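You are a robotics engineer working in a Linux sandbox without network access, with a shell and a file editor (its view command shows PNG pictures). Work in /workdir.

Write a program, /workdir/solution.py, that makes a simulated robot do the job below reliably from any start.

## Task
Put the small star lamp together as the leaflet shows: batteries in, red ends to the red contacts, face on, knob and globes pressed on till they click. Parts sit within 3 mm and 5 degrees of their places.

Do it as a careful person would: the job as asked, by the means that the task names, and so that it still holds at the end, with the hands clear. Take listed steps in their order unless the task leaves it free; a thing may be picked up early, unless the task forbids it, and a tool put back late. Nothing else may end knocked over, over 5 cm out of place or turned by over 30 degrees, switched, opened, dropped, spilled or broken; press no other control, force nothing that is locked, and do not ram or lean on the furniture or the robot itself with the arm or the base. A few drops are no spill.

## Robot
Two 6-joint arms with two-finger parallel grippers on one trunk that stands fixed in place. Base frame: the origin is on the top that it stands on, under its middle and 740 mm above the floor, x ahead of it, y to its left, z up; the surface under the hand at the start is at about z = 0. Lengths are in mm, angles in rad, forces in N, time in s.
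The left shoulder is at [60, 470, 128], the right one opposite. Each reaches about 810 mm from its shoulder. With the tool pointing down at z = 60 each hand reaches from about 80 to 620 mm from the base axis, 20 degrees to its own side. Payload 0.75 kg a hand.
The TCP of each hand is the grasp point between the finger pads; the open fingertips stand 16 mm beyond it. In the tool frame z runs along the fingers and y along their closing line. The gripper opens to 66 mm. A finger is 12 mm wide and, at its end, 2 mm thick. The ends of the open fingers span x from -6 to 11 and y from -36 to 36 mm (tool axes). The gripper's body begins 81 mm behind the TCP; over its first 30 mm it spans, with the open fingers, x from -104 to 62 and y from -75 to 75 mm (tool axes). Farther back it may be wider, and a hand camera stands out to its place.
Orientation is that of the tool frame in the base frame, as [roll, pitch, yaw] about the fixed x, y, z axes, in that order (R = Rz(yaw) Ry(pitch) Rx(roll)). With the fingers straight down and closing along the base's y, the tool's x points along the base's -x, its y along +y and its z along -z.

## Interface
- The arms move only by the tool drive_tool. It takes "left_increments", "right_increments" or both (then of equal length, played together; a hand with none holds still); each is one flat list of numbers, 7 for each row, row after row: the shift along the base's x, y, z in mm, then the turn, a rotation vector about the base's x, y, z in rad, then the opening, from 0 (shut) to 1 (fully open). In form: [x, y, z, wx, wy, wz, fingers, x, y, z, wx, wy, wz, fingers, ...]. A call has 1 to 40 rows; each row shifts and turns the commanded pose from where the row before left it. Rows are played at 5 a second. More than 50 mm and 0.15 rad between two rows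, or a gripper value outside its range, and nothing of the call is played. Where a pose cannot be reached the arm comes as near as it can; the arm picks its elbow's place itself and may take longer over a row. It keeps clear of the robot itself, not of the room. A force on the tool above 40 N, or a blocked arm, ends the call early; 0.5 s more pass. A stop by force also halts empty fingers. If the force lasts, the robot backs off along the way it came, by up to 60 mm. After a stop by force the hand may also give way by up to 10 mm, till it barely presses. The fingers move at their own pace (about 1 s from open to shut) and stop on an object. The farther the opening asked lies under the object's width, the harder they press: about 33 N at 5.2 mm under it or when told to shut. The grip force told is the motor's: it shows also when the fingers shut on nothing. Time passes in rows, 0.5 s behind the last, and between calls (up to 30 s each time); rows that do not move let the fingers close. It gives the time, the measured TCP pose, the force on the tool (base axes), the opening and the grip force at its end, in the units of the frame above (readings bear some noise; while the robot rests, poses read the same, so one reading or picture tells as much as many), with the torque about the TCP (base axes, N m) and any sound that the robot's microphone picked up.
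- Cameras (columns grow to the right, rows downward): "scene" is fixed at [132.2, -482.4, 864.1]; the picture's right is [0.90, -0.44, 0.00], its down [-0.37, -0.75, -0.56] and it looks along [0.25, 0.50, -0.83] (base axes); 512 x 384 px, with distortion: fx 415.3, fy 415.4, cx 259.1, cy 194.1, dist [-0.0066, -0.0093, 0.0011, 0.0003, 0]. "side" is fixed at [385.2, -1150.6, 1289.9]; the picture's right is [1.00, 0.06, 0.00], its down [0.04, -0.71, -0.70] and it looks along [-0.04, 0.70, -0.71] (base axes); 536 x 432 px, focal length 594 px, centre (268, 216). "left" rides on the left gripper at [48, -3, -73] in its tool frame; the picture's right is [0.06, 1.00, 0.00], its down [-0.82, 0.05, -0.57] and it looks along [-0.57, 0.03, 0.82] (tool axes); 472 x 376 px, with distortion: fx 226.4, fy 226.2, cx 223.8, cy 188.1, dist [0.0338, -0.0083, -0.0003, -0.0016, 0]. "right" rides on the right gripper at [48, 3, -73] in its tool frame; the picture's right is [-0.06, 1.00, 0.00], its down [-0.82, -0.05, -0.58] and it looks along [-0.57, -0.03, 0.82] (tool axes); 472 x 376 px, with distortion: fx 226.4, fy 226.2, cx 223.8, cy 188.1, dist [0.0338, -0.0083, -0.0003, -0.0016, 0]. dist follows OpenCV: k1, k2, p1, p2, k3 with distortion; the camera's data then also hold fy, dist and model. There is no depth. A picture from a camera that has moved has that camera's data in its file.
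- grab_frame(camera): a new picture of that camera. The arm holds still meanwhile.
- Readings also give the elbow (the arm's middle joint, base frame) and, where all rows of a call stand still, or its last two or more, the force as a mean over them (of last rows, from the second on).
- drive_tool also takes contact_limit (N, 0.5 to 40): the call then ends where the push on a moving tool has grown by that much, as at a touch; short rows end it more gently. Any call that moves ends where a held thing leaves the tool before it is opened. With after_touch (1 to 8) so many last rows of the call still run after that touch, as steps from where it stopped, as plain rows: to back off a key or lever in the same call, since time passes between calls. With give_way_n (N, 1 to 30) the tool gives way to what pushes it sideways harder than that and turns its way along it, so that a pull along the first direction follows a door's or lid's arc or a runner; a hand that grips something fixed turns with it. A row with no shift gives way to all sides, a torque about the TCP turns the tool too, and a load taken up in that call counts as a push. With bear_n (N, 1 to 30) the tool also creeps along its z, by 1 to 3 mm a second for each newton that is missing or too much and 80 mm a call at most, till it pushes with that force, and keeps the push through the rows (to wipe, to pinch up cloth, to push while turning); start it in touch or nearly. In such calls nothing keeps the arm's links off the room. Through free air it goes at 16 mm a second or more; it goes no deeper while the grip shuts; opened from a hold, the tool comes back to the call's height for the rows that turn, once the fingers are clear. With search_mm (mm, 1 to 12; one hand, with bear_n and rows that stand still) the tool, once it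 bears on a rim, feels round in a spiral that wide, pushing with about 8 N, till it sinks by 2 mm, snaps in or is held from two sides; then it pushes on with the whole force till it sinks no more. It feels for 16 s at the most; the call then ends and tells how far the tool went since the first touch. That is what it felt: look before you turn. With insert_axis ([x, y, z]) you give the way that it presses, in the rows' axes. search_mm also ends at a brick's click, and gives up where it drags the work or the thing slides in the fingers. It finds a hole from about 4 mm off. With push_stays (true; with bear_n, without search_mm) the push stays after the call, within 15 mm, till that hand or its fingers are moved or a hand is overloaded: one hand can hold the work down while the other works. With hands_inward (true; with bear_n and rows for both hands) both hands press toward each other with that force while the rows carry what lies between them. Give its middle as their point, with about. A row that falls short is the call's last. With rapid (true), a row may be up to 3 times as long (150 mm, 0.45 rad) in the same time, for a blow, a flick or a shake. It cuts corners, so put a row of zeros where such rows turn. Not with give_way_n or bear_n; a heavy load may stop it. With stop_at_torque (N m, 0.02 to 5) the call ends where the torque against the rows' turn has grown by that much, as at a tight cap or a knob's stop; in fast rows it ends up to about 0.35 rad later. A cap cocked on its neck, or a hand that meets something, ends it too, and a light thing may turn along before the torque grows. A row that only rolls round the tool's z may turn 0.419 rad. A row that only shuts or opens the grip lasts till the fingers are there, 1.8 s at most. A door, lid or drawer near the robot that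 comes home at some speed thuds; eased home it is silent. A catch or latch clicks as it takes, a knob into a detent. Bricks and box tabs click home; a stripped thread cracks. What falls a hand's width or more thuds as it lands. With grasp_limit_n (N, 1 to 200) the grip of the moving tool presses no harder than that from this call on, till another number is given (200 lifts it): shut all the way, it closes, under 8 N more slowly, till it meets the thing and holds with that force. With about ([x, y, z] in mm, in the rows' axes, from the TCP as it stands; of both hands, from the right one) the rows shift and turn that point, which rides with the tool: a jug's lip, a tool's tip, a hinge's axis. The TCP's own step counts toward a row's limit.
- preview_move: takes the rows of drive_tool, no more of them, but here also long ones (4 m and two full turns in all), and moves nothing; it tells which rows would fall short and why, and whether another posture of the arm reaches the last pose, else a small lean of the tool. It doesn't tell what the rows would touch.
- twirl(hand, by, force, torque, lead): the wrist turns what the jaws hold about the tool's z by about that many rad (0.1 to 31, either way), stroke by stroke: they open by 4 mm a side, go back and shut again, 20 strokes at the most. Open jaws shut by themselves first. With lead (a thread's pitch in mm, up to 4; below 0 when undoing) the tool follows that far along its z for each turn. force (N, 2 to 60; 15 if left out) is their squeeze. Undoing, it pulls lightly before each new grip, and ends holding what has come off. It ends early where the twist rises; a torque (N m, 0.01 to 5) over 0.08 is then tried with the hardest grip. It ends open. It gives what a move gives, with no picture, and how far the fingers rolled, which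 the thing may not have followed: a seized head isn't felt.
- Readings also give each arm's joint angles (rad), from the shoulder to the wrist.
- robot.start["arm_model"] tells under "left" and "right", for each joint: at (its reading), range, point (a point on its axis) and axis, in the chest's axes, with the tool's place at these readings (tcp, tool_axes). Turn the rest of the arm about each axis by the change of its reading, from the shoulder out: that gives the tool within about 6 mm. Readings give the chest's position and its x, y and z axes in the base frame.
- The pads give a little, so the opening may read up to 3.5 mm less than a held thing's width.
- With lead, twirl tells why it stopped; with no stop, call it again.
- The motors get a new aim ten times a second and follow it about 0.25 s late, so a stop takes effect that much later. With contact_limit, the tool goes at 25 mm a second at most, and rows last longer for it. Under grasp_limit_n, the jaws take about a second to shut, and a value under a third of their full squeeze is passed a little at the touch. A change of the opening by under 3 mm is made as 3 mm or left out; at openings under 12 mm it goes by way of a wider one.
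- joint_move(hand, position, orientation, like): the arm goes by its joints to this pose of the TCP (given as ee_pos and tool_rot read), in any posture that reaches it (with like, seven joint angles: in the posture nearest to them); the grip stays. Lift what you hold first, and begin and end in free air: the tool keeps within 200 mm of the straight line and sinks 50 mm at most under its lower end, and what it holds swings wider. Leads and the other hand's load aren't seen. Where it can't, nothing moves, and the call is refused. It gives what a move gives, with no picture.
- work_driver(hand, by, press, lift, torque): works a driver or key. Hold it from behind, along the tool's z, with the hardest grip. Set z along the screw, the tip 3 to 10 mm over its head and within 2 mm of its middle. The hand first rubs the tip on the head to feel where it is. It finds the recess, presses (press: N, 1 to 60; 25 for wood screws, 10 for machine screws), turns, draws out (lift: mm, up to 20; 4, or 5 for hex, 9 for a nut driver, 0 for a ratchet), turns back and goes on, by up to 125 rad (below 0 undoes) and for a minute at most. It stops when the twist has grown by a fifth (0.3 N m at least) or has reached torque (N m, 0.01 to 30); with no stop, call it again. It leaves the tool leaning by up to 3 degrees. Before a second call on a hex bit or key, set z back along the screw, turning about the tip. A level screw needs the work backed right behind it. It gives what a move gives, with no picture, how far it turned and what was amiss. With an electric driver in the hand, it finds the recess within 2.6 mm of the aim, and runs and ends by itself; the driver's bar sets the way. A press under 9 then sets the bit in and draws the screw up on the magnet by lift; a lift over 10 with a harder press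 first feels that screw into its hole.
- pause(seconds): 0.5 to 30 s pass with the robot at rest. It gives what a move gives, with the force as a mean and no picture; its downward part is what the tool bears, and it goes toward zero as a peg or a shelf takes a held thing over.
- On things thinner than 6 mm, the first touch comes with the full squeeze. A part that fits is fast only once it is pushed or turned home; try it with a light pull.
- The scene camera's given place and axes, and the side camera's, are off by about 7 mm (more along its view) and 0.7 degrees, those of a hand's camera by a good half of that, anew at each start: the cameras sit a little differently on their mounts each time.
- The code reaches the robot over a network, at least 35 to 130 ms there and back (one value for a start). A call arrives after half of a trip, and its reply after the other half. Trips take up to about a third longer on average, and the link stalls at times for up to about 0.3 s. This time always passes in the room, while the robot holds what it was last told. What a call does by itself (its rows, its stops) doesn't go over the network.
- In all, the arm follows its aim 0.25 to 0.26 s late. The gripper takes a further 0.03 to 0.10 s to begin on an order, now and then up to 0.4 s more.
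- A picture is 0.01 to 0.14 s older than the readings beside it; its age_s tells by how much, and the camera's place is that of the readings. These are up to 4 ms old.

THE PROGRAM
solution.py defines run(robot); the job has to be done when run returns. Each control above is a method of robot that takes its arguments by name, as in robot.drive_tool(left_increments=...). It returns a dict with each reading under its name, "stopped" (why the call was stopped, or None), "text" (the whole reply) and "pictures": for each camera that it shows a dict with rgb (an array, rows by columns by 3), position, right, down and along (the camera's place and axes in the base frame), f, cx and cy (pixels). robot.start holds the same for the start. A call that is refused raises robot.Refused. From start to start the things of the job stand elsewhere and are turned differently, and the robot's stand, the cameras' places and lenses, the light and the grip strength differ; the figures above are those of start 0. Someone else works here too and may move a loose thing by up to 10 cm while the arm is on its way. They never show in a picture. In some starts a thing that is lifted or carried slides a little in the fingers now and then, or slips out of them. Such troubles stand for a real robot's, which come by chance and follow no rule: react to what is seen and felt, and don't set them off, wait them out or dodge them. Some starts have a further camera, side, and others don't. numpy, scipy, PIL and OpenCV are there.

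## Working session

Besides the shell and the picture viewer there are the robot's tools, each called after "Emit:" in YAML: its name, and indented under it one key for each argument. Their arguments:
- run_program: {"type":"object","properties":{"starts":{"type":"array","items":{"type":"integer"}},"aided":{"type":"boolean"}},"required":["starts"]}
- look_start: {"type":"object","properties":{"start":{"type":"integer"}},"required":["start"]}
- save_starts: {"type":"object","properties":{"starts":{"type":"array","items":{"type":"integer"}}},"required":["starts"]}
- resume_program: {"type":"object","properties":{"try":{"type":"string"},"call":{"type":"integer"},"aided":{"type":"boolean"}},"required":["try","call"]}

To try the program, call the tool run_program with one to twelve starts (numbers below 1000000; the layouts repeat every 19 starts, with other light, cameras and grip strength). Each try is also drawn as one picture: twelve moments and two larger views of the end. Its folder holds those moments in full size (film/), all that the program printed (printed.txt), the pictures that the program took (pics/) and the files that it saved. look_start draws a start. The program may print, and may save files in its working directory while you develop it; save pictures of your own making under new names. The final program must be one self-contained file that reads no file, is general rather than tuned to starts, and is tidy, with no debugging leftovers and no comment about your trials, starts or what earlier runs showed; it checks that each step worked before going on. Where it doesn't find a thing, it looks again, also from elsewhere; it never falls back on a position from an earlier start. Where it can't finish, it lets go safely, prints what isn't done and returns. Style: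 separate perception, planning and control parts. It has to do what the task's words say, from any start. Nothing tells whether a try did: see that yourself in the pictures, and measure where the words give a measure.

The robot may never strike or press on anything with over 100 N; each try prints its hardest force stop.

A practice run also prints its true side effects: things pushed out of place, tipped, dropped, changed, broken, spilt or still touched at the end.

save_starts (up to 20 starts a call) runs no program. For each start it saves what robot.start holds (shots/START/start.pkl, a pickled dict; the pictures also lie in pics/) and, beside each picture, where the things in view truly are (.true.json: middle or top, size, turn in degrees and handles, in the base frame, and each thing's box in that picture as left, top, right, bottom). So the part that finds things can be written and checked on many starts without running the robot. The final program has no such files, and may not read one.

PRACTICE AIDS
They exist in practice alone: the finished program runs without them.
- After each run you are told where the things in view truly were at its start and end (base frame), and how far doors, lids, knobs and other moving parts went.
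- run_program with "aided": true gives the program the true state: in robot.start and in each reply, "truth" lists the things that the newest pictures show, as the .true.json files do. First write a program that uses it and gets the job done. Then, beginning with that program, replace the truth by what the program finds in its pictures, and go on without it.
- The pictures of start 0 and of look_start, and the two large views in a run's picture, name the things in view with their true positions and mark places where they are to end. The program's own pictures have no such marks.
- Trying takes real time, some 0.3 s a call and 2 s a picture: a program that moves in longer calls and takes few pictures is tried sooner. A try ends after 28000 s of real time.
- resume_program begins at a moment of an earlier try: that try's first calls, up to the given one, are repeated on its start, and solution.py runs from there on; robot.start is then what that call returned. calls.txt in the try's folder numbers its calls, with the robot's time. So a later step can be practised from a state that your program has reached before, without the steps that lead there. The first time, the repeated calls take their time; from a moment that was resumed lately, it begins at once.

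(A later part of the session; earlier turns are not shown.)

Emit:
run_program:
  starts: [33,34,35,36,37,38,40]

```text
start 33: the program ran to its end; ended at 966 s after 606 calls; force stops 0; side effects: none; picture: runs/019_start33/film.png
truly, at the start (base frame, mm): star face plate middle [348.0, 252.0, 10.0], turned -54.0 degrees; battery middle [218.0, -296.0, 7.0], turned -126.0 degrees; battery middle [344.0, -195.0, 7.0], turned 103.0 degrees; lamp globe middle [58.0, -246.0, 13.0], turned -1.0 degrees; lamp globe middle [276.0, -314.0, 13.0], turned -155.0 degrees; lamp globe middle [223.0, -214.0, 13.0], turned 76.0 degrees; lamp globe middle [134.0, -316.0, 13.0], turned -34.0 degrees; lamp globe middle [129.0, -214.0, 13.0], turned 42.0 degrees; lamp globe middle [294.0, -197.0, 13.0], turned 176.0 degrees; dimmer knob middle [489.0, -330.0, 7.0], turned -137.0 degrees; star lamp case middle [315.0, -30.0, 29.0], turned -90.0 degrees; cinnamon tin middle [308.0, -385.0, 43.0], turned -124.0 degrees; cloves tin middle [228.0, -385.0, 43.0], turned -56.0 degrees; poppy seeds tin middle [388.0, -385.0, 43.0], turned -107.0 degrees; mace tin middle [308.0, -465.0, 43.0], turned -90.0 degrees; paprika tin middle [228.0, -465.0, 43.0], turned -107.0 degrees
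truly, at the end (base frame, mm): star face plate middle [314.0, -36.0, 40.0], turned -89.0 degrees; battery middle [280.0, -37.0, 17.0], turned -90.0 degrees; battery middle [322.0, -36.0, 17.0], turned -89.0 degrees; lamp globe middle [323.0, 37.0, 68.0], turned -44.0 degrees; lamp globe middle [238.0, 7.0, 68.0], turned 122.0 degrees; lamp globe middle [301.0, -36.0, 68.0], turned 60.0 degrees; lamp globe middle [240.0, -82.0, 68.0], turned -105.0 degrees; lamp globe middle [377.0, -35.0, 68.0], turned 49.0 degrees; lamp globe middle [326.0, -108.0, 68.0], turned 92.0 degrees; dimmer knob middle [258.0, -37.0, 45.0], turned -108.0 degrees; mace tin middle [308.0, -465.0, 43.0], turned -90.0 degrees; cinnamon tin middle [308.0, -385.0, 43.0], turned -124.0 degrees; thyme tin middle [388.0, -465.0, 43.0], turned -73.0 degrees; poppy seeds tin middle [388.0, -385.0, 43.0], turned -107.0 degrees; salt mill head middle [323.0, 455.0, 20.0], turned 90.0 degrees; pepper mill barrel middle [358.0, 540.0, 46.0], turned 90.0 degrees
606 the lamp is together
calls 606 pics 153 cpu 109 real 721 MB 415

start 34: the program ran to its end; ended at 1192 s after 784 calls; force stops 1, the hardest at 40 N; side effects: none; picture: runs/019_start34/film.png
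truly, at the start (base frame, mm): star face plate middle [268.0, 314.0, 10.0], turned 0.0 degrees; battery middle [212.0, -148.0, 7.0], turned -177.0 degrees; battery middle [564.0, -258.0, 7.0], turned 170.0 degrees; lamp globe middle [309.0, -239.0, 13.0], turned -23.0 degrees; lamp globe middle [104.0, -204.0, 13.0], turned -17.0 degrees; lamp globe middle [293.0, -169.0, 17.0], turned 111.0 degrees; lamp globe middle [249.0, -245.0, 13.0], turned 15.0 degrees; lamp globe middle [517.0, -170.0, 13.0], turned 87.0 degrees; lamp globe middle [31.0, -207.0, 13.0], turned -14.0 degrees; dimmer knob middle [138.0, -131.0, 7.0], turned 155.0 degrees; cinnamon tin middle [308.0, -335.0, 43.0], turned -124.0 degrees; poppy seeds tin middle [388.0, -335.0, 43.0], turned -107.0 degrees; mace tin middle [308.0, -415.0, 43.0], turned -90.0 degrees; thyme tin middle [388.0, -415.0, 43.0], turned -73.0 degrees; pepper mill barrel middle [358.0, 590.0, 46.0], turned 90.0 degrees; cloves tin middle [228.0, -335.0, 43.0], turned -56.0 degrees
truly, at the end (base frame, mm): star face plate middle [315.0, 18.0, 40.0], turned -88.0 degrees; battery middle [322.0, 18.0, 17.0], turned -88.0 degrees; battery middle [280.0, 16.0, 18.0], turned -89.0 degrees; lamp globe middle [377.0, 20.0, 68.0], turned 17.0 degrees; lamp globe middle [301.0, 17.0, 68.0], turned -166.0 degrees; lamp globe middle [327.0, -54.0, 68.0], turned 113.0 degrees; lamp globe middle [238.0, 59.0, 68.0], turned 78.0 degrees; lamp globe middle [322.0, 90.0, 68.0], turned -125.0 degrees; lamp globe middle [241.0, -30.0, 68.0], turned -43.0 degrees; dimmer knob middle [258.0, 15.0, 45.0], turned 156.0 degrees; mace tin middle [308.0, -415.0, 43.0], turned -90.0 degrees; thyme tin middle [388.0, -415.0, 43.0], turned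 -73.0 degrees; cinnamon tin middle [308.0, -335.0, 43.0], turned -124.0 degrees; paprika tin middle [228.0, -415.0, 43.0], turned -107.0 degrees; poppy seeds tin middle [388.0, -335.0, 43.0], turned -107.0 degrees; salt mill head middle [323.0, 505.0, 20.0], turned 90.0 degrees
595 the right arm was stopped: stopped in row 4 (right hand): the force on the tool passed its limit at 40 N (the readings are from after the stop); the commanded pose is now the measured one
637 a globe doesn't lie as it did
784 the lamp is together
calls 784 pics 184 cpu 130 real 838 MB 417

start 35: the program ran to its end; ended at 1222 s after 802 calls; force stops 0; side effects: none; picture: runs/019_start35/film.png
truly, at the start (base frame, mm): star face plate middle [348.0, 402.0, 10.0], turned -54.0 degrees; battery middle [130.0, -62.0, 7.0], turned -110.0 degrees; battery middle [281.0, -153.0, 7.0], turned -64.0 degrees; lamp globe middle [333.0, -128.0, 13.0], turned 37.0 degrees; lamp globe middle [41.0, -149.0, 13.0], turned 79.0 degrees; lamp globe middle [549.0, -100.0, 13.0], turned 55.0 degrees; lamp globe middle [253.0, -68.0, 13.0], turned 138.0 degrees; lamp globe middle [126.0, -126.0, 13.0], turned 120.0 degrees; lamp globe middle [336.0, -49.0, 13.0], turned -39.0 degrees; dimmer knob middle [404.0, -34.0, 7.0], turned -146.0 degrees; cinnamon tin middle [308.0, -235.0, 43.0], turned -124.0 degrees; poppy seeds tin middle [388.0, -235.0, 43.0], turned -107.0 degrees; cloves tin middle [228.0, -235.0, 43.0], turned -56.0 degrees; star lamp case middle [315.0, 120.0, 29.0], turned -90.0 degrees; battery card middle [426.0, -105.0, 6.0], turned -90.0 degrees; mace tin middle [308.0, -315.0, 43.0], turned -90.0 degrees
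truly, at the end (base frame, mm): star face plate middle [313.0, 126.0, 40.0], turned -91.0 degrees; battery middle [279.0, 126.0, 18.0], turned -91.0 degrees; battery middle [321.0, 125.0, 17.0], turned -92.0 degrees; lamp globe middle [300.0, 125.0, 68.0], turned 43.0 degrees; lamp globe middle [376.0, 124.0, 68.0], turned -150.0 degrees; lamp globe middle [322.0, 53.0, 68.0], turned 41.0 degrees; lamp globe middle [324.0, 197.0, 68.0], turned 73.0 degrees; lamp globe middle [239.0, 171.0, 68.0], turned 75.0 degrees; lamp globe middle [237.0, 82.0, 68.0], turned 75.0 degrees; dimmer knob middle [257.0, 126.0, 45.0], turned 62.0 degrees; short divider middle [395.0, -464.0, 27.0], turned -90.0 degrees; mace tin middle [308.0, -315.0, 43.0], turned -90.0 degrees; short divider middle [433.0, -464.0, 27.0], turned -90.0 degrees; thyme tin middle [388.0, -315.0, 43.0], turned -73.0 degrees; paprika tin middle [228.0, -315.0, 43.0], turned -107.0 degrees; spice drawer box middle [268.0, -564.0, 29.0], turned -90.0 degrees
275 the left arm was stopped: out of reach
657 a globe doesn't lie as it did
802 the lamp is together
calls 802 pics 189 cpu 135 real 838 MB 417

start 36: the program ran to its end; ended at 892 s after 468 calls; force stops 1, the hardest at 40 N; side effects: none; picture: runs/019_start36/film.png
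truly, at the start (base frame, mm): star face plate middle [319.0, 353.0, 10.0], turned -60.0 degrees; battery middle [514.0, -144.0, 7.0], turned -107.0 degrees; battery middle [571.0, -136.0, 7.0], turned -177.0 degrees; lamp globe middle [328.0, -208.0, 13.0], turned 65.0 degrees; lamp globe middle [279.0, -134.0, 13.0], turned 160.0 degrees; lamp globe middle [74.0, -100.0, 13.0], turned 74.0 degrees; lamp globe middle [80.0, -194.0, 13.0], turned 132.0 degrees; lamp globe middle [158.0, -217.0, 13.0], turned -177.0 degrees; lamp globe middle [341.0, -105.0, 13.0], turned -133.0 degrees; dimmer knob middle [513.0, -266.0, 7.0], turned 7.0 degrees; poppy seeds tin middle [388.0, -285.0, 43.0], turned -107.0 degrees; cinnamon tin middle [308.0, -285.0, 43.0], turned -124.0 degrees; star lamp case middle [315.0, 70.0, 29.0], turned -90.0 degrees; battery card middle [425.0, -155.0, 6.0], turned -90.0 degrees; cloves tin middle [228.0, -285.0, 43.0], turned -56.0 degrees; thyme tin middle [388.0, -365.0, 43.0], turned -73.0 degrees
truly, at the end (base frame, mm): star face plate middle [319.0, 353.0, 10.0], turned -60.0 degrees; battery middle [320.0, 66.0, 17.0], turned -108.0 degrees; battery middle [280.0, 79.0, 20.0], turned -106.0 degrees; lamp globe middle [328.0, -208.0, 13.0], turned 65.0 degrees; lamp globe middle [279.0, -134.0, 13.0], turned 160.0 degrees; lamp globe middle [74.0, -100.0, 13.0], turned 74.0 degrees; lamp globe middle [80.0, -194.0, 13.0], turned 132.0 degrees; lamp globe middle [158.0, -217.0, 13.0], turned -177.0 degrees; lamp globe middle [341.0, -105.0, 13.0], turned -133.0 degrees; dimmer knob middle [513.0, -266.0, 7.0], turned 7.0 degrees; mace tin middle [308.0, -365.0, 43.0], turned -90.0 degrees; thyme tin middle [388.0, -365.0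, 43.0], turned -73.0 degrees; paprika tin middle [228.0, -365.0, 43.0], turned -107.0 degrees; short divider middle [395.0, -514.0, 27.0], turned -90.0 degrees; cinnamon tin middle [308.0, -285.0, 43.0], turned -124.0 degrees; poppy seeds tin middle [388.0, -285.0, 43.0], turned -107.0 degrees
184 the fingers missed a battery
211 the fingers missed a battery
256 a battery doesn't lie as it did
290 the left arm was stopped: stopped in row 1 (left hand): the force on the tool passed its limit at 40 N (the readings are from after the stop); the commanded pose is now the measured one
468 not done: battery, face, knob, globe, globe, globe, globe, globe, globe
calls 468 pics 141 cpu 150 real 640 MB 419

start 37: the program ran to its end; ended at 969 s after 627 calls; force stops 0; side effects: none; picture: runs/019_start37/film.png
truly, at the start (base frame, mm): star face plate middle [324.0, 253.0, 10.0], turned -56.0 degrees; battery middle [503.0, -264.0, 7.0], turned 101.0 degrees; battery middle [536.0, -254.0, 7.0], turned 50.0 degrees; lamp globe middle [117.0, -168.0, 13.0], turned 12.0 degrees; lamp globe middle [114.0, -296.0, 13.0], turned 119.0 degrees; lamp globe middle [433.0, -190.0, 13.0], turned -167.0 degrees; lamp globe middle [305.0, -206.0, 13.0], turned 33.0 degrees; lamp globe middle [238.0, -231.0, 13.0], turned 94.0 degrees; lamp globe middle [314.0, -305.0, 17.0], turned 79.0 degrees; dimmer knob middle [176.0, -194.0, 7.0], turned -102.0 degrees; thyme tin middle [388.0, -465.0, 43.0], turned -73.0 degrees; pepper mill barrel middle [358.0, 540.0, 46.0], turned 90.0 degrees; poppy seeds tin middle [388.0, -385.0, 43.0], turned -107.0 degrees; mace tin middle [308.0, -465.0, 43.0], turned -90.0 degrees; cinnamon tin middle [308.0, -385.0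, 43.0], turned -124.0 degrees; salt mill head middle [323.0, 455.0, 20.0], turned 90.0 degrees
truly, at the end (base frame, mm): star face plate middle [314.0, -33.0, 40.0], turned -90.0 degrees; battery middle [280.0, -33.0, 17.0], turned -89.0 degrees; battery middle [322.0, -33.0, 17.0], turned -90.0 degrees; lamp globe middle [301.0, -33.0, 68.0], turned 90.0 degrees; lamp globe middle [240.0, 11.0, 68.0], turned 105.0 degrees; lamp globe middle [377.0, -33.0, 68.0], turned -166.0 degrees; lamp globe middle [325.0, -105.0, 68.0], turned 75.0 degrees; lamp globe middle [240.0, -78.0, 68.0], turned 93.0 degrees; lamp globe middle [325.0, 39.0, 68.0], turned -87.0 degrees; dimmer knob middle [258.0, -33.0, 45.0], turned -102.0 degrees; mace tin middle [308.0, -465.0, 43.0], turned -90.0 degrees; cinnamon tin middle [308.0, -385.0, 43.0], turned -124.0 degrees; thyme tin middle [388.0, -465.0, 43.0], turned -73.0 degrees; poppy seeds tin middle [388.0, -385.0, 43.0], turned -107.0 degrees; paprika tin middle [228.0, -465.0, 43.0], turned -107.0 degrees; salt mill head middle [323.0, 455.0, 20.0], turned 90.0 degrees
627 the lamp is together
calls 627 pics 152 cpu 107 real 711 MB 414

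start 38: the program ran to its end; ended at 1043 s after 716 calls; force stops 0; side effects: none; picture: runs/019_start38/film.png
truly, at the start (base frame, mm): star face plate middle [348.0, 252.0, 10.0], turned -54.0 degrees; battery middle [198.0, -268.0, 7.0], turned -57.0 degrees; battery middle [467.0, -183.0, 7.0], turned -55.0 degrees; lamp globe middle [282.0, -191.0, 13.0], turned 32.0 degrees; lamp globe middle [340.0, -265.0, 13.0], turned 9.0 degrees; lamp globe middle [119.0, -220.0, 13.0], turned -68.0 degrees; lamp globe middle [566.0, -247.0, 13.0], turned 72.0 degrees; lamp globe middle [254.0, -293.0, 13.0], turned 26.0 degrees; lamp globe middle [364.0, -188.0, 13.0], turned -162.0 degrees; dimmer knob middle [515.0, -256.0, 7.0], turned -99.0 degrees; star lamp case middle [315.0, -30.0, 29.0], turned -90.0 degrees; leaflet middle [631.0, 20.0, 133.0], turned -90.0 degrees; cinnamon tin middle [308.0, -385.0, 43.0], turned -124.0 degrees; battery card middle [426.0, -255.0, 6.0], turned -90.0 degrees; cloves tin middle [228.0, -385.0, 43.0], turned -56.0 degrees; poppy seeds tin middle [388.0, -385.0, 43.0], turned -107.0 degrees
truly, at the end (base frame, mm): star face plate middle [315.0, -36.0, 40.0], turned -90.0 degrees; battery middle [323.0, -36.0, 17.0], turned -91.0 degrees; lamp globe middle [302.0, -35.0, 68.0], turned 109.0 degrees; lamp globe middle [241.0, 9.0, 68.0], turned 41.0 degrees; lamp globe middle [240.0, -80.0, 68.0], turned 75.0 degrees; lamp globe middle [326.0, 37.0, 68.0], turned -44.0 degrees; lamp globe middle [378.0, -36.0, 68.0], turned -137.0 degrees; lamp globe middle [325.0, -108.0, 68.0], turned 76.0 degrees; dimmer knob middle [259.0, -35.0, 45.0], turned 77.0 degrees; mace tin middle [308.0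, -465.0, 43.0], turned -90.0 degrees; cinnamon tin middle [308.0, -385.0, 43.0], turned -124.0 degrees; thyme tin middle [388.0, -465.0, 43.0], turned -73.0 degrees; poppy seeds tin middle [388.0, -385.0, 43.0], turned -107.0 degrees; paprika tin middle [228.0, -465.0, 43.0], turned -107.0 degrees; cloves tin middle [228.0, -385.0, 43.0], turned -56.0 degrees; salt mill head middle [323.0, 455.0, 20.0], turned 90.0 degrees
195 the left arm was stopped: stopped in row 3 (left hand): the held thing left the tool; the commanded pose is now the measured one
716 the lamp is together
calls 716 pics 169 cpu 125 real 773 MB 412

start 40: the program ran to its end; ended at 986 s after 640 calls; force stops 0; side effects: none; picture: runs/019_start40/film.png
truly, at the start (base frame, mm): star face plate middle [348.0, 252.0, 10.0], turned -54.0 degrees; battery middle [555.0, -253.0, 7.0], turned -38.0 degrees; battery middle [306.0, -209.0, 7.0], turned -144.0 degrees; lamp globe middle [272.0, -309.0, 13.0], turned -47.0 degrees; lamp globe middle [147.0, -227.0, 13.0], turned -96.0 degrees; lamp globe middle [89.0, -175.0, 13.0], turned -97.0 degrees; lamp globe middle [202.0, -277.0, 13.0], turned -101.0 degrees; lamp globe middle [527.0, -363.0, 13.0], turned 135.0 degrees; lamp globe middle [326.0, -280.0, 17.0], turned 116.0 degrees; dimmer knob middle [491.0, -188.0, 7.0], turned -62.0 degrees; pepper mill barrel middle [358.0, 540.0, 46.0], turned 90.0 degrees; poppy seeds tin middle [388.0, -385.0, 43.0], turned -107.0 degrees; thyme tin middle [388.0, -465.0, 43.0], turned -73.0 degrees; cinnamon tin middle [308.0, -385.0, 43.0], turned -124.0 degrees; mace tin middle [308.0, -465.0, 43.0], turned -90.0 degrees; salt mill head middle [323.0, 455.0, 20.0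], turned 90.0 degrees
truly, at the end (base frame, mm): star face plate middle [315.0, -34.0, 40.0], turned -91.0 degrees; battery middle [281.0, -34.0, 17.0], turned -90.0 degrees; battery middle [323.0, -34.0, 17.0], turned -90.0 degrees; lamp globe middle [326.0, 38.0, 68.0], turned 117.0 degrees; lamp globe middle [378.0, -35.0, 68.0], turned 65.0 degrees; lamp globe middle [325.0, -106.0, 68.0], turned 74.0 degrees; lamp globe middle [302.0, -34.0, 68.0], turned -90.0 degrees; lamp globe middle [240.0, -78.0, 68.0], turned -10.0 degrees; lamp globe middle [241.0, 11.0, 68.0], turned 116.0 degrees; dimmer knob middle [259.0, -34.0, 45.0], turned 149.0 degrees; mace tin middle [308.0, -465.0, 43.0], turned -90.0 degrees; cinnamon tin middle [308.0, -385.0, 43.0], turned -124.0 degrees; thyme tin middle [388.0, -465.0, 43.0], turned -73.0 degrees; poppy seeds tin middle [388.0, -385.0, 43.0], turned -107.0 degrees; salt mill head middle [323.0, 455.0, 20.0], turned 90.0 degrees; pepper mill barrel middle [358.0, 540.0, 46.0], turned 90.0 degrees
640 the lamp is together
calls 640 pics 153 cpu 110 real 703 MB 419
```

```bash
cd /workdir; ls runs | tail -10; wc -l src/*; cat ctx.sh; ./ctx.sh runs/019_start36 150 300 200
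```

```text
018_start30
018_start31
018_start32
019_start33
019_start34
019_start35
019_start36
019_start37
019_start38
019_start40
      0 src/__pycache__
    190 src/a_base.py
    228 src/b_shapes.py
    163 src/c_vision.py
     96 src/d_calibration.py
    394 src/e_find.py
    173 src/f_scene.py
    342 src/g_plan.py
    172 src/i_arm.py
    404 src/j_job.py
   2162 total
#!/bin/bash
# ctx.sh run from to
awk -v a=$2 -v b=$3 '$1>=a && $1<=b' runs/$1/trace.txt | grep -v "hand loose\|lamp \[\|measure\|sight" | cut -c1-${4:-170}wc: src/__pycache__: Is a directory
awk: fatal: cannot open file `runs/runs/019_start36/trace.txt' for reading: No such file or directory
```

```bash
cd /workdir; cat src/j_job.py
```

```text
# ======================================================================
# Control: the job
# ======================================================================

@dataclass
class Load:
    """A part in a hand."""
    part: Part          # as it lay before
    grip: Grip
    held: Pose          # in the tool frame
    seen: Pose          # the same as one picture tells it, with that picture's bias


class Job:
    ORDER = ("battery", "face", "knob", "globe")
    WORK_RADIUS = 450       # round the case; what lies farther off belongs to other work

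    def __init__(self, robot):
        self.arms = [Arm(robot, side) for side in ("right", "left")]
        self.scene = Scene([arm.kin.shoulder for arm in self.arms])
        self.planner = Planner(self.scene, self.arms)
        self.load = None
        self.clues = []         # places and radii within which something has to be looked for
        self.lamp_lost = False
        self.surveys = 0
        self.awaited = None     # the seat and the arm from which a click would come now

    # ---- getting about

    def go(self, arm, pose):
        load = (self.load.part, self.load.held) if self.load and self.load.grip.arm is arm else ()
        route = self.planner.route(arm, pose, *load)
        if route is None:
            raise Setback(f"the {arm.side} hand has no clear way")
        for q in route:
            arm.swing(q, 3 if q is route[-1] else 0)

    def park(self, arm):
        if np.linalg.norm(arm.pose.p - arm.parked.p) > 40:
            self.go(arm, arm.parked)

    def travel(self, arm, pose):
        for other in self.arms:
            if other is not arm:
                self.park(other)
        self.go(arm, pose)

    def look_from(self, arm, pose):
        self.travel(arm, pose)
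        return arm.look()

    # ---- getting to know the scene

    def seek_case(self):
        """Looks about until one hand sees the case; returns that arm."""
        for x, y, yaw in ((300, 60, 0), (270, -10, 45), (300, 130, -30), (190, 100, 30), (380, 200, 60), (300, 300, 0)):
            for arm in self.arms:
                side = np.sign(arm.kin.shoulder[1])
                picture = self.look_from(arm, Pose(np.array([x, side * y, 232]), tool_axes(-side * yaw * DEG, 5 * DEG)))
                fit = find_star("case", [picture], picture.pose.p, 300, rough=True)
                if fit:
                    arm.calibration.add_case(picture, fit)
                    self.scene.case = solve_calibrations([arm.calibration], fit.pose)
                    return arm
        raise Setback("the case wasn't found")

    def learn_from(self, arm, picture, calibrations):
        """Adds a view of the case to the calibrations; tells whether the case was found in it."""
        fit = sight_case(picture, self.scene.case)
        if fit:
            arm.calibration.add_case(picture, fit)
            self.scene.case = solve_calibrations(calibrations, self.scene.case)
        return fit is not None

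    def calibrate(self):
        """Learns from views of the case where each hand and camera truly is; returns those views."""
        scene, done, pictures = self.scene, [], {}
        for arm in self.arms:
            arm.calibration.sightings.clear()
        first = self.seek_case()
        scene.rebuild()
        for arm in sorted(self.arms, key=lambda arm: arm is not first):
            done.append(arm.calibration)
            pictures[arm], missed = [], []
            for pose in self.planner.views_of(arm, scene.case.p + 25 * Z, 9):
                pictures[arm].append(self.look_from(arm, pose))
                if not self.learn_from(arm, pictures[arm][-1], done):
                    missed.append(pictures[arm][-1])
            for picture in missed:
                self.learn_from(arm, arm.placed(picture), done)
            arm.calibration.add_fingers(pictures[arm])
            arm.calibration.weed(solve_calibrations(done, scene.case))
            if len(arm.calibration.sightings) < 7:
                raise Setback("the views of the case don't agree")
            scene.case = solve_calibrations(done, scene.case)
            arm.mask_margin = 4
        pictures = [arm.placed(picture) for arm in pictures for picture in pictures[arm]]
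        scene.seats = lamp_seats(pictures, scene.case)
        return pictures

    def survey(self, centre, radius, pictures=()):
        """Looks over the table round a point, and notes the lamp and the loose parts as they lie now."""
        scene, pictures = self.scene, list(pictures)
        for picture in pictures:
            scene.room.carve(picture)
        scene.rebuild()
        views = self.planner.survey_views(centre, radius, pictures, self.surveys)
        for arm in sorted(views, key=lambda arm: -np.linalg.norm(arm.pose.p - arm.parked.p)):
            for pose in views[arm]:
                pictures.append(self.look_from(arm, pose))
                scene.room.carve(pictures[-1])
        self.surveys += 1
        if self.lamp_lost:
            fit = find_star("lamp" if scene.closed else "case", pictures, centre, radius)
            if fit:
                scene.case, self.lamp_lost = level_pose(*fit.pose.p[:2], fit.pose.yaw), False
        scene.card = find_card(pictures, centre, radius) or scene.card
        scene.note(scene.find_loose(pictures, centre, radius),
                   [part for part in scene.parts if apart(part.pose.p, centre) < radius - 15])
        scene.rebuild()

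    def follow_lamp(self, pictures, least=0.42):
        """Corrects the lamp's place by close pictures, as it slides a little with each push."""
        scene = self.scene
        fit = max((align(pictures, scene.shape(), scene.case, [3, 3, 0.3, 0.002, 0.002, 0.02], reaches)
                   for reaches in ((4,), (12, 6))), key=lambda fit: fit.share)
        if fit.count > 40 and fit.share < least:
            self.lamp_lost = True
            raise Setback("the lamp isn't where it was")
        if fit.count > 40:
            scene.case = level_pose(*fit.pose.p[:2], fit.pose.yaw)

    def follow_load(self, picture):
        """Notes how the held part has slid in the fingers, if it has."""
        load = self.load
        step = slide_in_hand(picture, load.grip.arm.pose, load.part.kind, load.seen)
        load.held, load.seen = load.held.nudged(step), load.seen.nudged(step)

    # ---- taking and leaving parts

    def confirm(self, part, grip, picture):
        """The part as the picture shows it, provided that it lies as noted."""
        seen = track(part, picture)
        axis = X if part.kind == "face" else KINDS[part.kind].axis
        if seen and apart(seen.pose.p, part.pose.p) < 7 and (seen.pose.R @ axis) @ (part.pose.R @ axis) > 0.96:
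            return seen
        self.scene.parts.remove(part)
        self.planner.shunned.append((grip.tool, FAILED))
        self.clues.append((seen.pose.p, 60) if seen else (part.pose.p, 150))
        raise Setback(f"a {part.kind} doesn't lie as it did")

    def pick(self, part, grip):
        arm, tool = grip.arm, grip.tool
        arm.grip = grip.opening / FULL_OPENING
        seen = self.confirm(part, grip, self.look_from(arm, tool.backed(FAR)))
        for back in (NEAR, 16, 0):
            tool, part.pose = seen.pose @ part.pose.inv() @ tool, seen.pose
            arm.slide(tool.backed(back))
            if back:
                picture = arm.look()
                seen = measure(part, [picture], (2, 2, 0.15), (8, 4))
                if seen.score < LEAST_SCORE and seen.outline < CLEAR_OUTLINE:
                    seen = self.confirm(part, grip, picture)
        arm.settle(tool, along=0.7)
        arm.set_fingers(0)
        if abs(arm.width - grip.width) > 3:
            self.planner.shunned.append((tool, FAILED))
            self.scene.parts.remove(part)
            self.clues.append((part.pose.p, 100))
            arm.set_fingers(grip.opening)
            raise Setback(f"the fingers missed a {part.kind}")
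        picture = arm.look()
        held = arm.pose.inv() @ tool @ grip.held
        held = held.shifted(-held.p[1] * Y)
        fitted, share = in_hand(picture, arm.pose, part.kind, held, loose=False)
        held = fitted if share > 0.5 else held
        self.load = Load(part, grip, held, in_hand(picture, arm.pose, part.kind, held, loose=True)[0])
        self.scene.parts.remove(part)
        arm.slide(arm.pose.shifted(LIFT * Z), hold=0)

    def aim_for(self, goal):
        """The tool's pose that brings the held part to a goal."""
        load = self.load
        return tool_for(load.part.kind, load.held, goal, goal.R @ load.grip.held.R.T)

    def let_go(self, opening, back=NEAR):
        arm = self.load.grip.arm
        self.load = None
        arm.set_fingers(opening)
        arm.slide(arm.pose.backed(back))

    def set_down(self, goal):
        part, grip = self.load.part, self.load.grip
        self.follow_load(self.look_from(grip.arm, self.aim_for(goal).shifted(LIFT * Z)))
        tool = self.aim_for(goal)
        grip.arm.slide(tool.shifted(12 * Z))
        grip.arm.slide(tool.shifted(1.5 * Z), stride=5)
        grip.arm.settle(tool.shifted(1.0 * Z), across=3, along=0.7)
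        left = grip.arm.pose @ self.load.held
        self.scene.parts.append(Part(part.kind, goal.shifted((left.p - goal.p) * [1, 1, 0])))
        self.let_go(grip.opening)

    # ---- putting parts into their seats

    def line_up(self, own, heights, offset):
        """Brings the held part over its seat, own in the case's frame; returns the tool's pose at home."""
        arm, kind = self.load.grip.arm, self.load.part.kind
        for height in heights:
            arm.slide(self.aim_for(self.scene.case @ own).shifted(height * Z))
            picture = arm.look()
            self.follow_load(picture)
            part = arm.pose @ self.load.held
            self.follow_lamp([without_load(picture, kind, part)])
            if kind == "globe" and height >= ARRIVAL and stray_brass(picture, part) > 0.75:
                raise Setback("a globe has turned in the fingers")
        tool = self.aim_for(self.scene.case @ own).shifted(offset)
        hover = tool.shifted((KINDS[kind].entry + 4.5) * Z)
        arm.slide(hover)
        arm.settle(hover)
        return tool

    def press_on_top(self, arm, seat, axes):
        """Presses a part home with the fingertips; tells whether it clicked."""
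        opening, top = {"battery": (24, BATTERY_RADIUS), "knob": (8, KNOB_HALF), "globe": (10, 13)}[seat.kind]
        tool = grip_pose(self.scene.case(seat.pose.p + top * Z), axes, 0)
        arm.set_fingers(opening)
        arm.slide(tool.shifted(13 * Z))
        arm.settle(tool.shifted(13 * Z))
        arm.slide(tool.shifted((7 if seat.kind == "battery" else 3) * Z), stride=4)
        arm.press(tool.p[2], 30)
        arm.slide(arm.pose.shifted(NEAR * Z))
        return arm.snapped

    def seat_battery(self, seat, tool):
        """Lays the battery on its holder's clips, lets go, and presses it in from above."""
        arm, rest = self.load.grip.arm, KINDS["battery"].entry
        arm.slide(tool.shifted((rest - 1) * Z), stride=3)
        arm.settle(tool.shifted((rest - 1) * Z), across=1.2, along=1.5, tries=2)
        self.let_go(60, 30)
        expected = Part("battery", (self.scene.case @ seat.pose).shifted(rest * Z))
        seen = measure(expected, [arm.look()], (2, 2, 1.2), (8, 4))
        lies_right = seen.score > LEAST_SCORE and apart(seen.pose.p, expected.pose.p) < 5
        if not (arm.snapped or lies_right and self.press_on_top(arm, seat, tool.R)):
            self.clues.append((expected.pose.p, 130))
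            raise Setback("a battery didn't go into its holder")
        return True

    def seat_face(self, seat, tool):
        arm = self.load.grip.arm
        for height in (21, 10, -2):
            arm.slide(tool.shifted(height * Z), stride=4)
            if arm.pose.p[2] > tool.p[2] + height + 5:
                break
        if arm.pose.p[2] < tool.p[2] + 12 and arm.pose.p[2] > tool.p[2] + 1.5:
            arm.press(tool.p[2], 15)
        if arm.pose.p[2] > tool.p[2] + 2:
            return False
        seat.filled = True
        self.let_go(self.load.grip.opening, FAR)
        self.follow_lamp([arm.look()])
        return True

    def seat_on_post(self, seat, tool):
        """Presses a knob or a globe on with the grip that it is held in."""
        arm = self.load.grip.arm
        arm.slide(tool.shifted(3 * Z), stride=2.5)
        if arm.press(tool.p[2], 15) > 4.5 and not arm.snapped:
            return False
        self.let_go(self.load.grip.opening)
        if not (arm.snapped or self.press_on_top(arm, seat, tool.R)):
            self.planner.shunned.append((tool, FAILED))
            self.scene.parts.append(Part(seat.kind, (self.scene.case @ seat.pose).shifted(Z)))
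            raise Setback(f"a {seat.kind} didn't click")
        return True

    def insert(self, seat, goal):
        arm, own = self.load.grip.arm, self.scene.case.inv() @ goal
        finish = {"battery": self.seat_battery, "face": self.seat_face}.get(seat.kind, self.seat_on_post)
        heights = [max(ARRIVAL, KINDS[seat.kind].entry + 30), KINDS[seat.kind].entry + 16]
        self.travel(arm, self.aim_for(goal).shifted(heights[0] * Z))
        for attempt, offset in enumerate((0 * X, X, -X, Y, -Y) if seat.failures % 2 else (0 * X, 0 * X)):
            tool = self.line_up(own, heights[attempt > 0:], 2 * offset)
            arm.snapped, self.awaited = False, (seat, arm)
            if finish(seat, tool):
                seat.filled, self.awaited = True, None
                return
        seat.failures += 1
        self.planner.shunned.append((tool, FAILED))
        raise Setback(f"a {seat.kind} wouldn't go on")

    def inspect(self, arm, pose):
        """Looks at the case before the face, once in the hand, hides it."""
        self.follow_lamp([self.look_from(arm, pose.shifted(110 * Z))])

    # ---- the whole

    def choose(self, kind):
        """The next move for a part of this kind, after looking for whatever is missing."""
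        scene = self.scene
        if self.lamp_lost:
            self.survey(scene.case.p, 230)
        while self.clues:
            self.survey(*self.clues.pop())
        if self.lamp_lost or not any(part.score > SURE_SCORE for part in scene.loose(kind)):
            self.survey(scene.case.p, self.WORK_RADIUS + 30 * min(self.surveys, 5))
        if self.lamp_lost:
            raise Setback("the lamp wasn't found")
        for part in self.planner.easiest(scene.loose(kind)):
            for _ in range(4):
                move = self.planner.next_move(part)
                if move is None:
                    break
                if self.is_playable(move):
                    return move
        raise Setback(f"no {kind} was found that can be taken")

    def is_playable(self, move):
        """Asks the robot about a move's poses; one that it can't take is shunned from now on."""
        arm = move.grip.arm
        for other in self.arms:
            if other is not arm:
                self.park(other)
        for tool in (move.grip.tool, move.goal @ move.grip.held.inv()):
            if not arm.can_reach([tool.backed(NEAR), tool]):
                self.planner.shunned.append((tool, TOO_TIGHT))
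                return False
        return True

    def make(self, move):
        if move.seat and move.part.kind == "face":
            self.inspect(move.grip.arm, move.goal @ move.grip.held.inv())
            move.goal = self.scene.case @ move.seat.pose
        self.pick(move.part, move.grip)
        if move.seat:
            self.insert(move.seat, move.goal)
        else:
            self.set_down(move.goal)

    def keep_what_clicked(self):
        (seat, arm), self.awaited = self.awaited or (None, None), None
        if seat and seat.kind != "face" and arm.snapped:
            seat.filled = True
            if self.load:
                self.let_go(self.load.grip.opening)

    def put_back(self):
        load = self.load
        if load and abs(load.grip.arm.width - load.grip.width) < 4:
            load.grip.arm.slide(load.grip.arm.pose.shifted(30 * Z))
            self.set_down(load.part.pose)
            self.clues.append((load.part.pose.p, 60))

    def draw_back(self):
        load, self.load = self.load, None
        if load:
            self.clues.append((load.grip.arm.pose.p, 190))
            load.grip.arm.set_fingers(load.grip.opening)
        for arm in self.arms:
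            if arm.pose.p[2] < 90:
                arm.slide(arm.pose.backed(30))

    def recover(self):
        """After a setback: frees the hands and takes them away from things."""
        for step in (self.keep_what_clicked, self.put_back, self.draw_back):
            try:
                step()
            except Setback as setback:
                print(setback)

    def persist(self, step, is_done, tries):
        """Repeats a step, recovering from setbacks, until its end is reached or the tries are used up."""
        in_a_row = 0
        while tries and in_a_row < 8 and not is_done():
            tries, in_a_row = tries - 1, in_a_row + 1
            try:
                step()
                in_a_row = 0
            except Setback as setback:
                print(setback)
                self.recover()
        return is_done()

    def get_to_know(self):
        pictures = self.calibrate()
        self.survey(self.scene.case.p, self.WORK_RADIUS, pictures)

    def run(self):
        scene = self.scene
        if self.persist(self.get_to_know, lambda: self.surveys > 0, 4):
            for kind in self.ORDER:
                if not self.persist(lambda: self.make(self.choose(kind)), lambda: not scene.open_seats(kind),
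                                    10 + 7 * len(scene.open_seats(kind))) and kind in ("battery", "face"):
                    break
        for arm in self.arms:
            self.persist(lambda: (arm.set_fingers(FULL_OPENING), self.park(arm)),
                         lambda: arm.grip == 1 and np.linalg.norm(arm.pose.p - arm.parked.p) <= 40, 3)
        missing = [seat.kind for seat in scene.seats if not seat.filled] if scene.seats else self.ORDER
        print("not done: " + ", ".join(missing) if missing else "the lamp is together")


def run(robot):
    Job(robot).run()
```

```bash
cd /workdir; cat runs/019_start36/printed.txt | head -50; ./ctx.sh 019_start36 150 300 200
```

```text
184 the fingers missed a battery
211 the fingers missed a battery
256 a battery doesn't lie as it did
290 the left arm was stopped: stopped in row 1 (left hand): the force on the tool passed its limit at 40 N (the readings are from after the stop); the commanded pose is now the measured one
468 not done: battery, face, knob, globe, globe, globe, globe, globe, globe
calls 468 pics 141 cpu 150 real 640 MB 419
152   settle [ 0.5 -0.1  2.3] [-0.2 -0.   0.1]
158   settle [-0.   0.2 -0.4] [-0.  -0.1 -0.2]
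161   ! drive_tool None snap 
162   press above -0.0 True
166 MOVE b(571,-137,7.0 0.41) right -88/36 o66 c5.7 -> put [130.  30.   7.] 14/0 c15.5
166   route right 3
170   track b(571,-137,7.0 0.51) [ 0.2 -0.3  0. ]
182   settle [ 1.2 -1.5  1.2] [-0.  -0.2 -0.1]
183   fingers 0 0.0
184 >> the fingers missed a battery
193 survey [ 571.7 -137.9    7. ] 100 f(307,344,-1.0 0.59) g(330,-211,13.9 L 0.58) g(81,-194,13.9 L 0.58) g(157,-215,13.9 L 0.55) g(76,-103,13.9 L 0.44) g(279,-132,13.9 L 0.37) k(512,-267,7.0 0.30) g(
195 MOVE b(571,-106,7.0 0.36) right 82/36 o66 c42.6 -> put [130.  30.   7.] 15/0 c52.5
197   track b(571,-106,7.0 0.33) [-0.2 -0.1  0. ]
209   settle [-1.6 -0.3 -0.2] [-0.   0.4 -0.3]
210   fingers 0 0.0
211 >> the fingers missed a battery
212   route right 3
223 survey [ 570.5 -107.1    7. ] 100 f(307,344,-1.0 0.59) g(330,-211,13.9 L 0.58) g(81,-194,13.9 L 0.58) g(157,-215,13.9 L 0.55) g(76,-103,13.9 L 0.44) g(279,-132,13.9 L 0.37) k(512,-267,7.0 0.30) g(
225 MOVE b(554,-104,7.0 0.35) right -92/36 o66 c13.0 -> put [130.  30.   7.] 14/0 c22.8
228   track b(554,-104,7.0 0.32) [ 0.1 -0.2  0. ]
238   settle [-0.3 -0.  -0.4] [ 0.1  0.2 -0.2]
239   fingers 0 48.6
240   hand tight [ 2.3  0.9 17.7] [-0.4  0.9  0.4] [-0.7 -0.   0.3] 0.97
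241   route right 3
247   settle [-0.7 -0.3  0.1] [-0.3 -0.1 -0. ]
252 MOVE b(129,29,7.0 1.00) left 14/0 o66 c0.2 -> SEAT [281.3  68.1  17. ] 0/0 c0.3
254   track b(122,27,7.0 0.46) [-6.7 -1.9  0. ]
256   track None 
256 >> a battery doesn't lie as it did
263 survey [122.6  27.7   7. ] 150 f(307,344,-1.0 0.59) g(330,-211,13.9 L 0.58) g(81,-194,13.9 L 0.58) g(157,-215,13.9 L 0.55) g(279,-132,13.9 L 0.37) k(512,-267,7.0 0.30) g(338,-104,13.9 L 0.28) g(76
265 MOVE b(100,-49,7.0 0.42) left -24/12 o66 c13.1 -> SEAT [281.3  68.1  17. ] 0/0 c13.2
267   track b(100,-49,7.0 0.51) [0.5 0.1 0. ]
273   settle [ 0.5 -0.6  0.6] [-0.1 -0.1  0.1]
274   fingers 0 49.0
275   hand tight [ 4.2  0.9 16.9] [ 0.3  0.9 -0. ] [ 0.4  0.  -0.1] 0.91
286   settle [ 0.4 -0.6  1. ] [-0.1 -0.2 -0.4]
289   settle [ 1.  -2.   3.9] [-0.8 -0.3  0.2]
```

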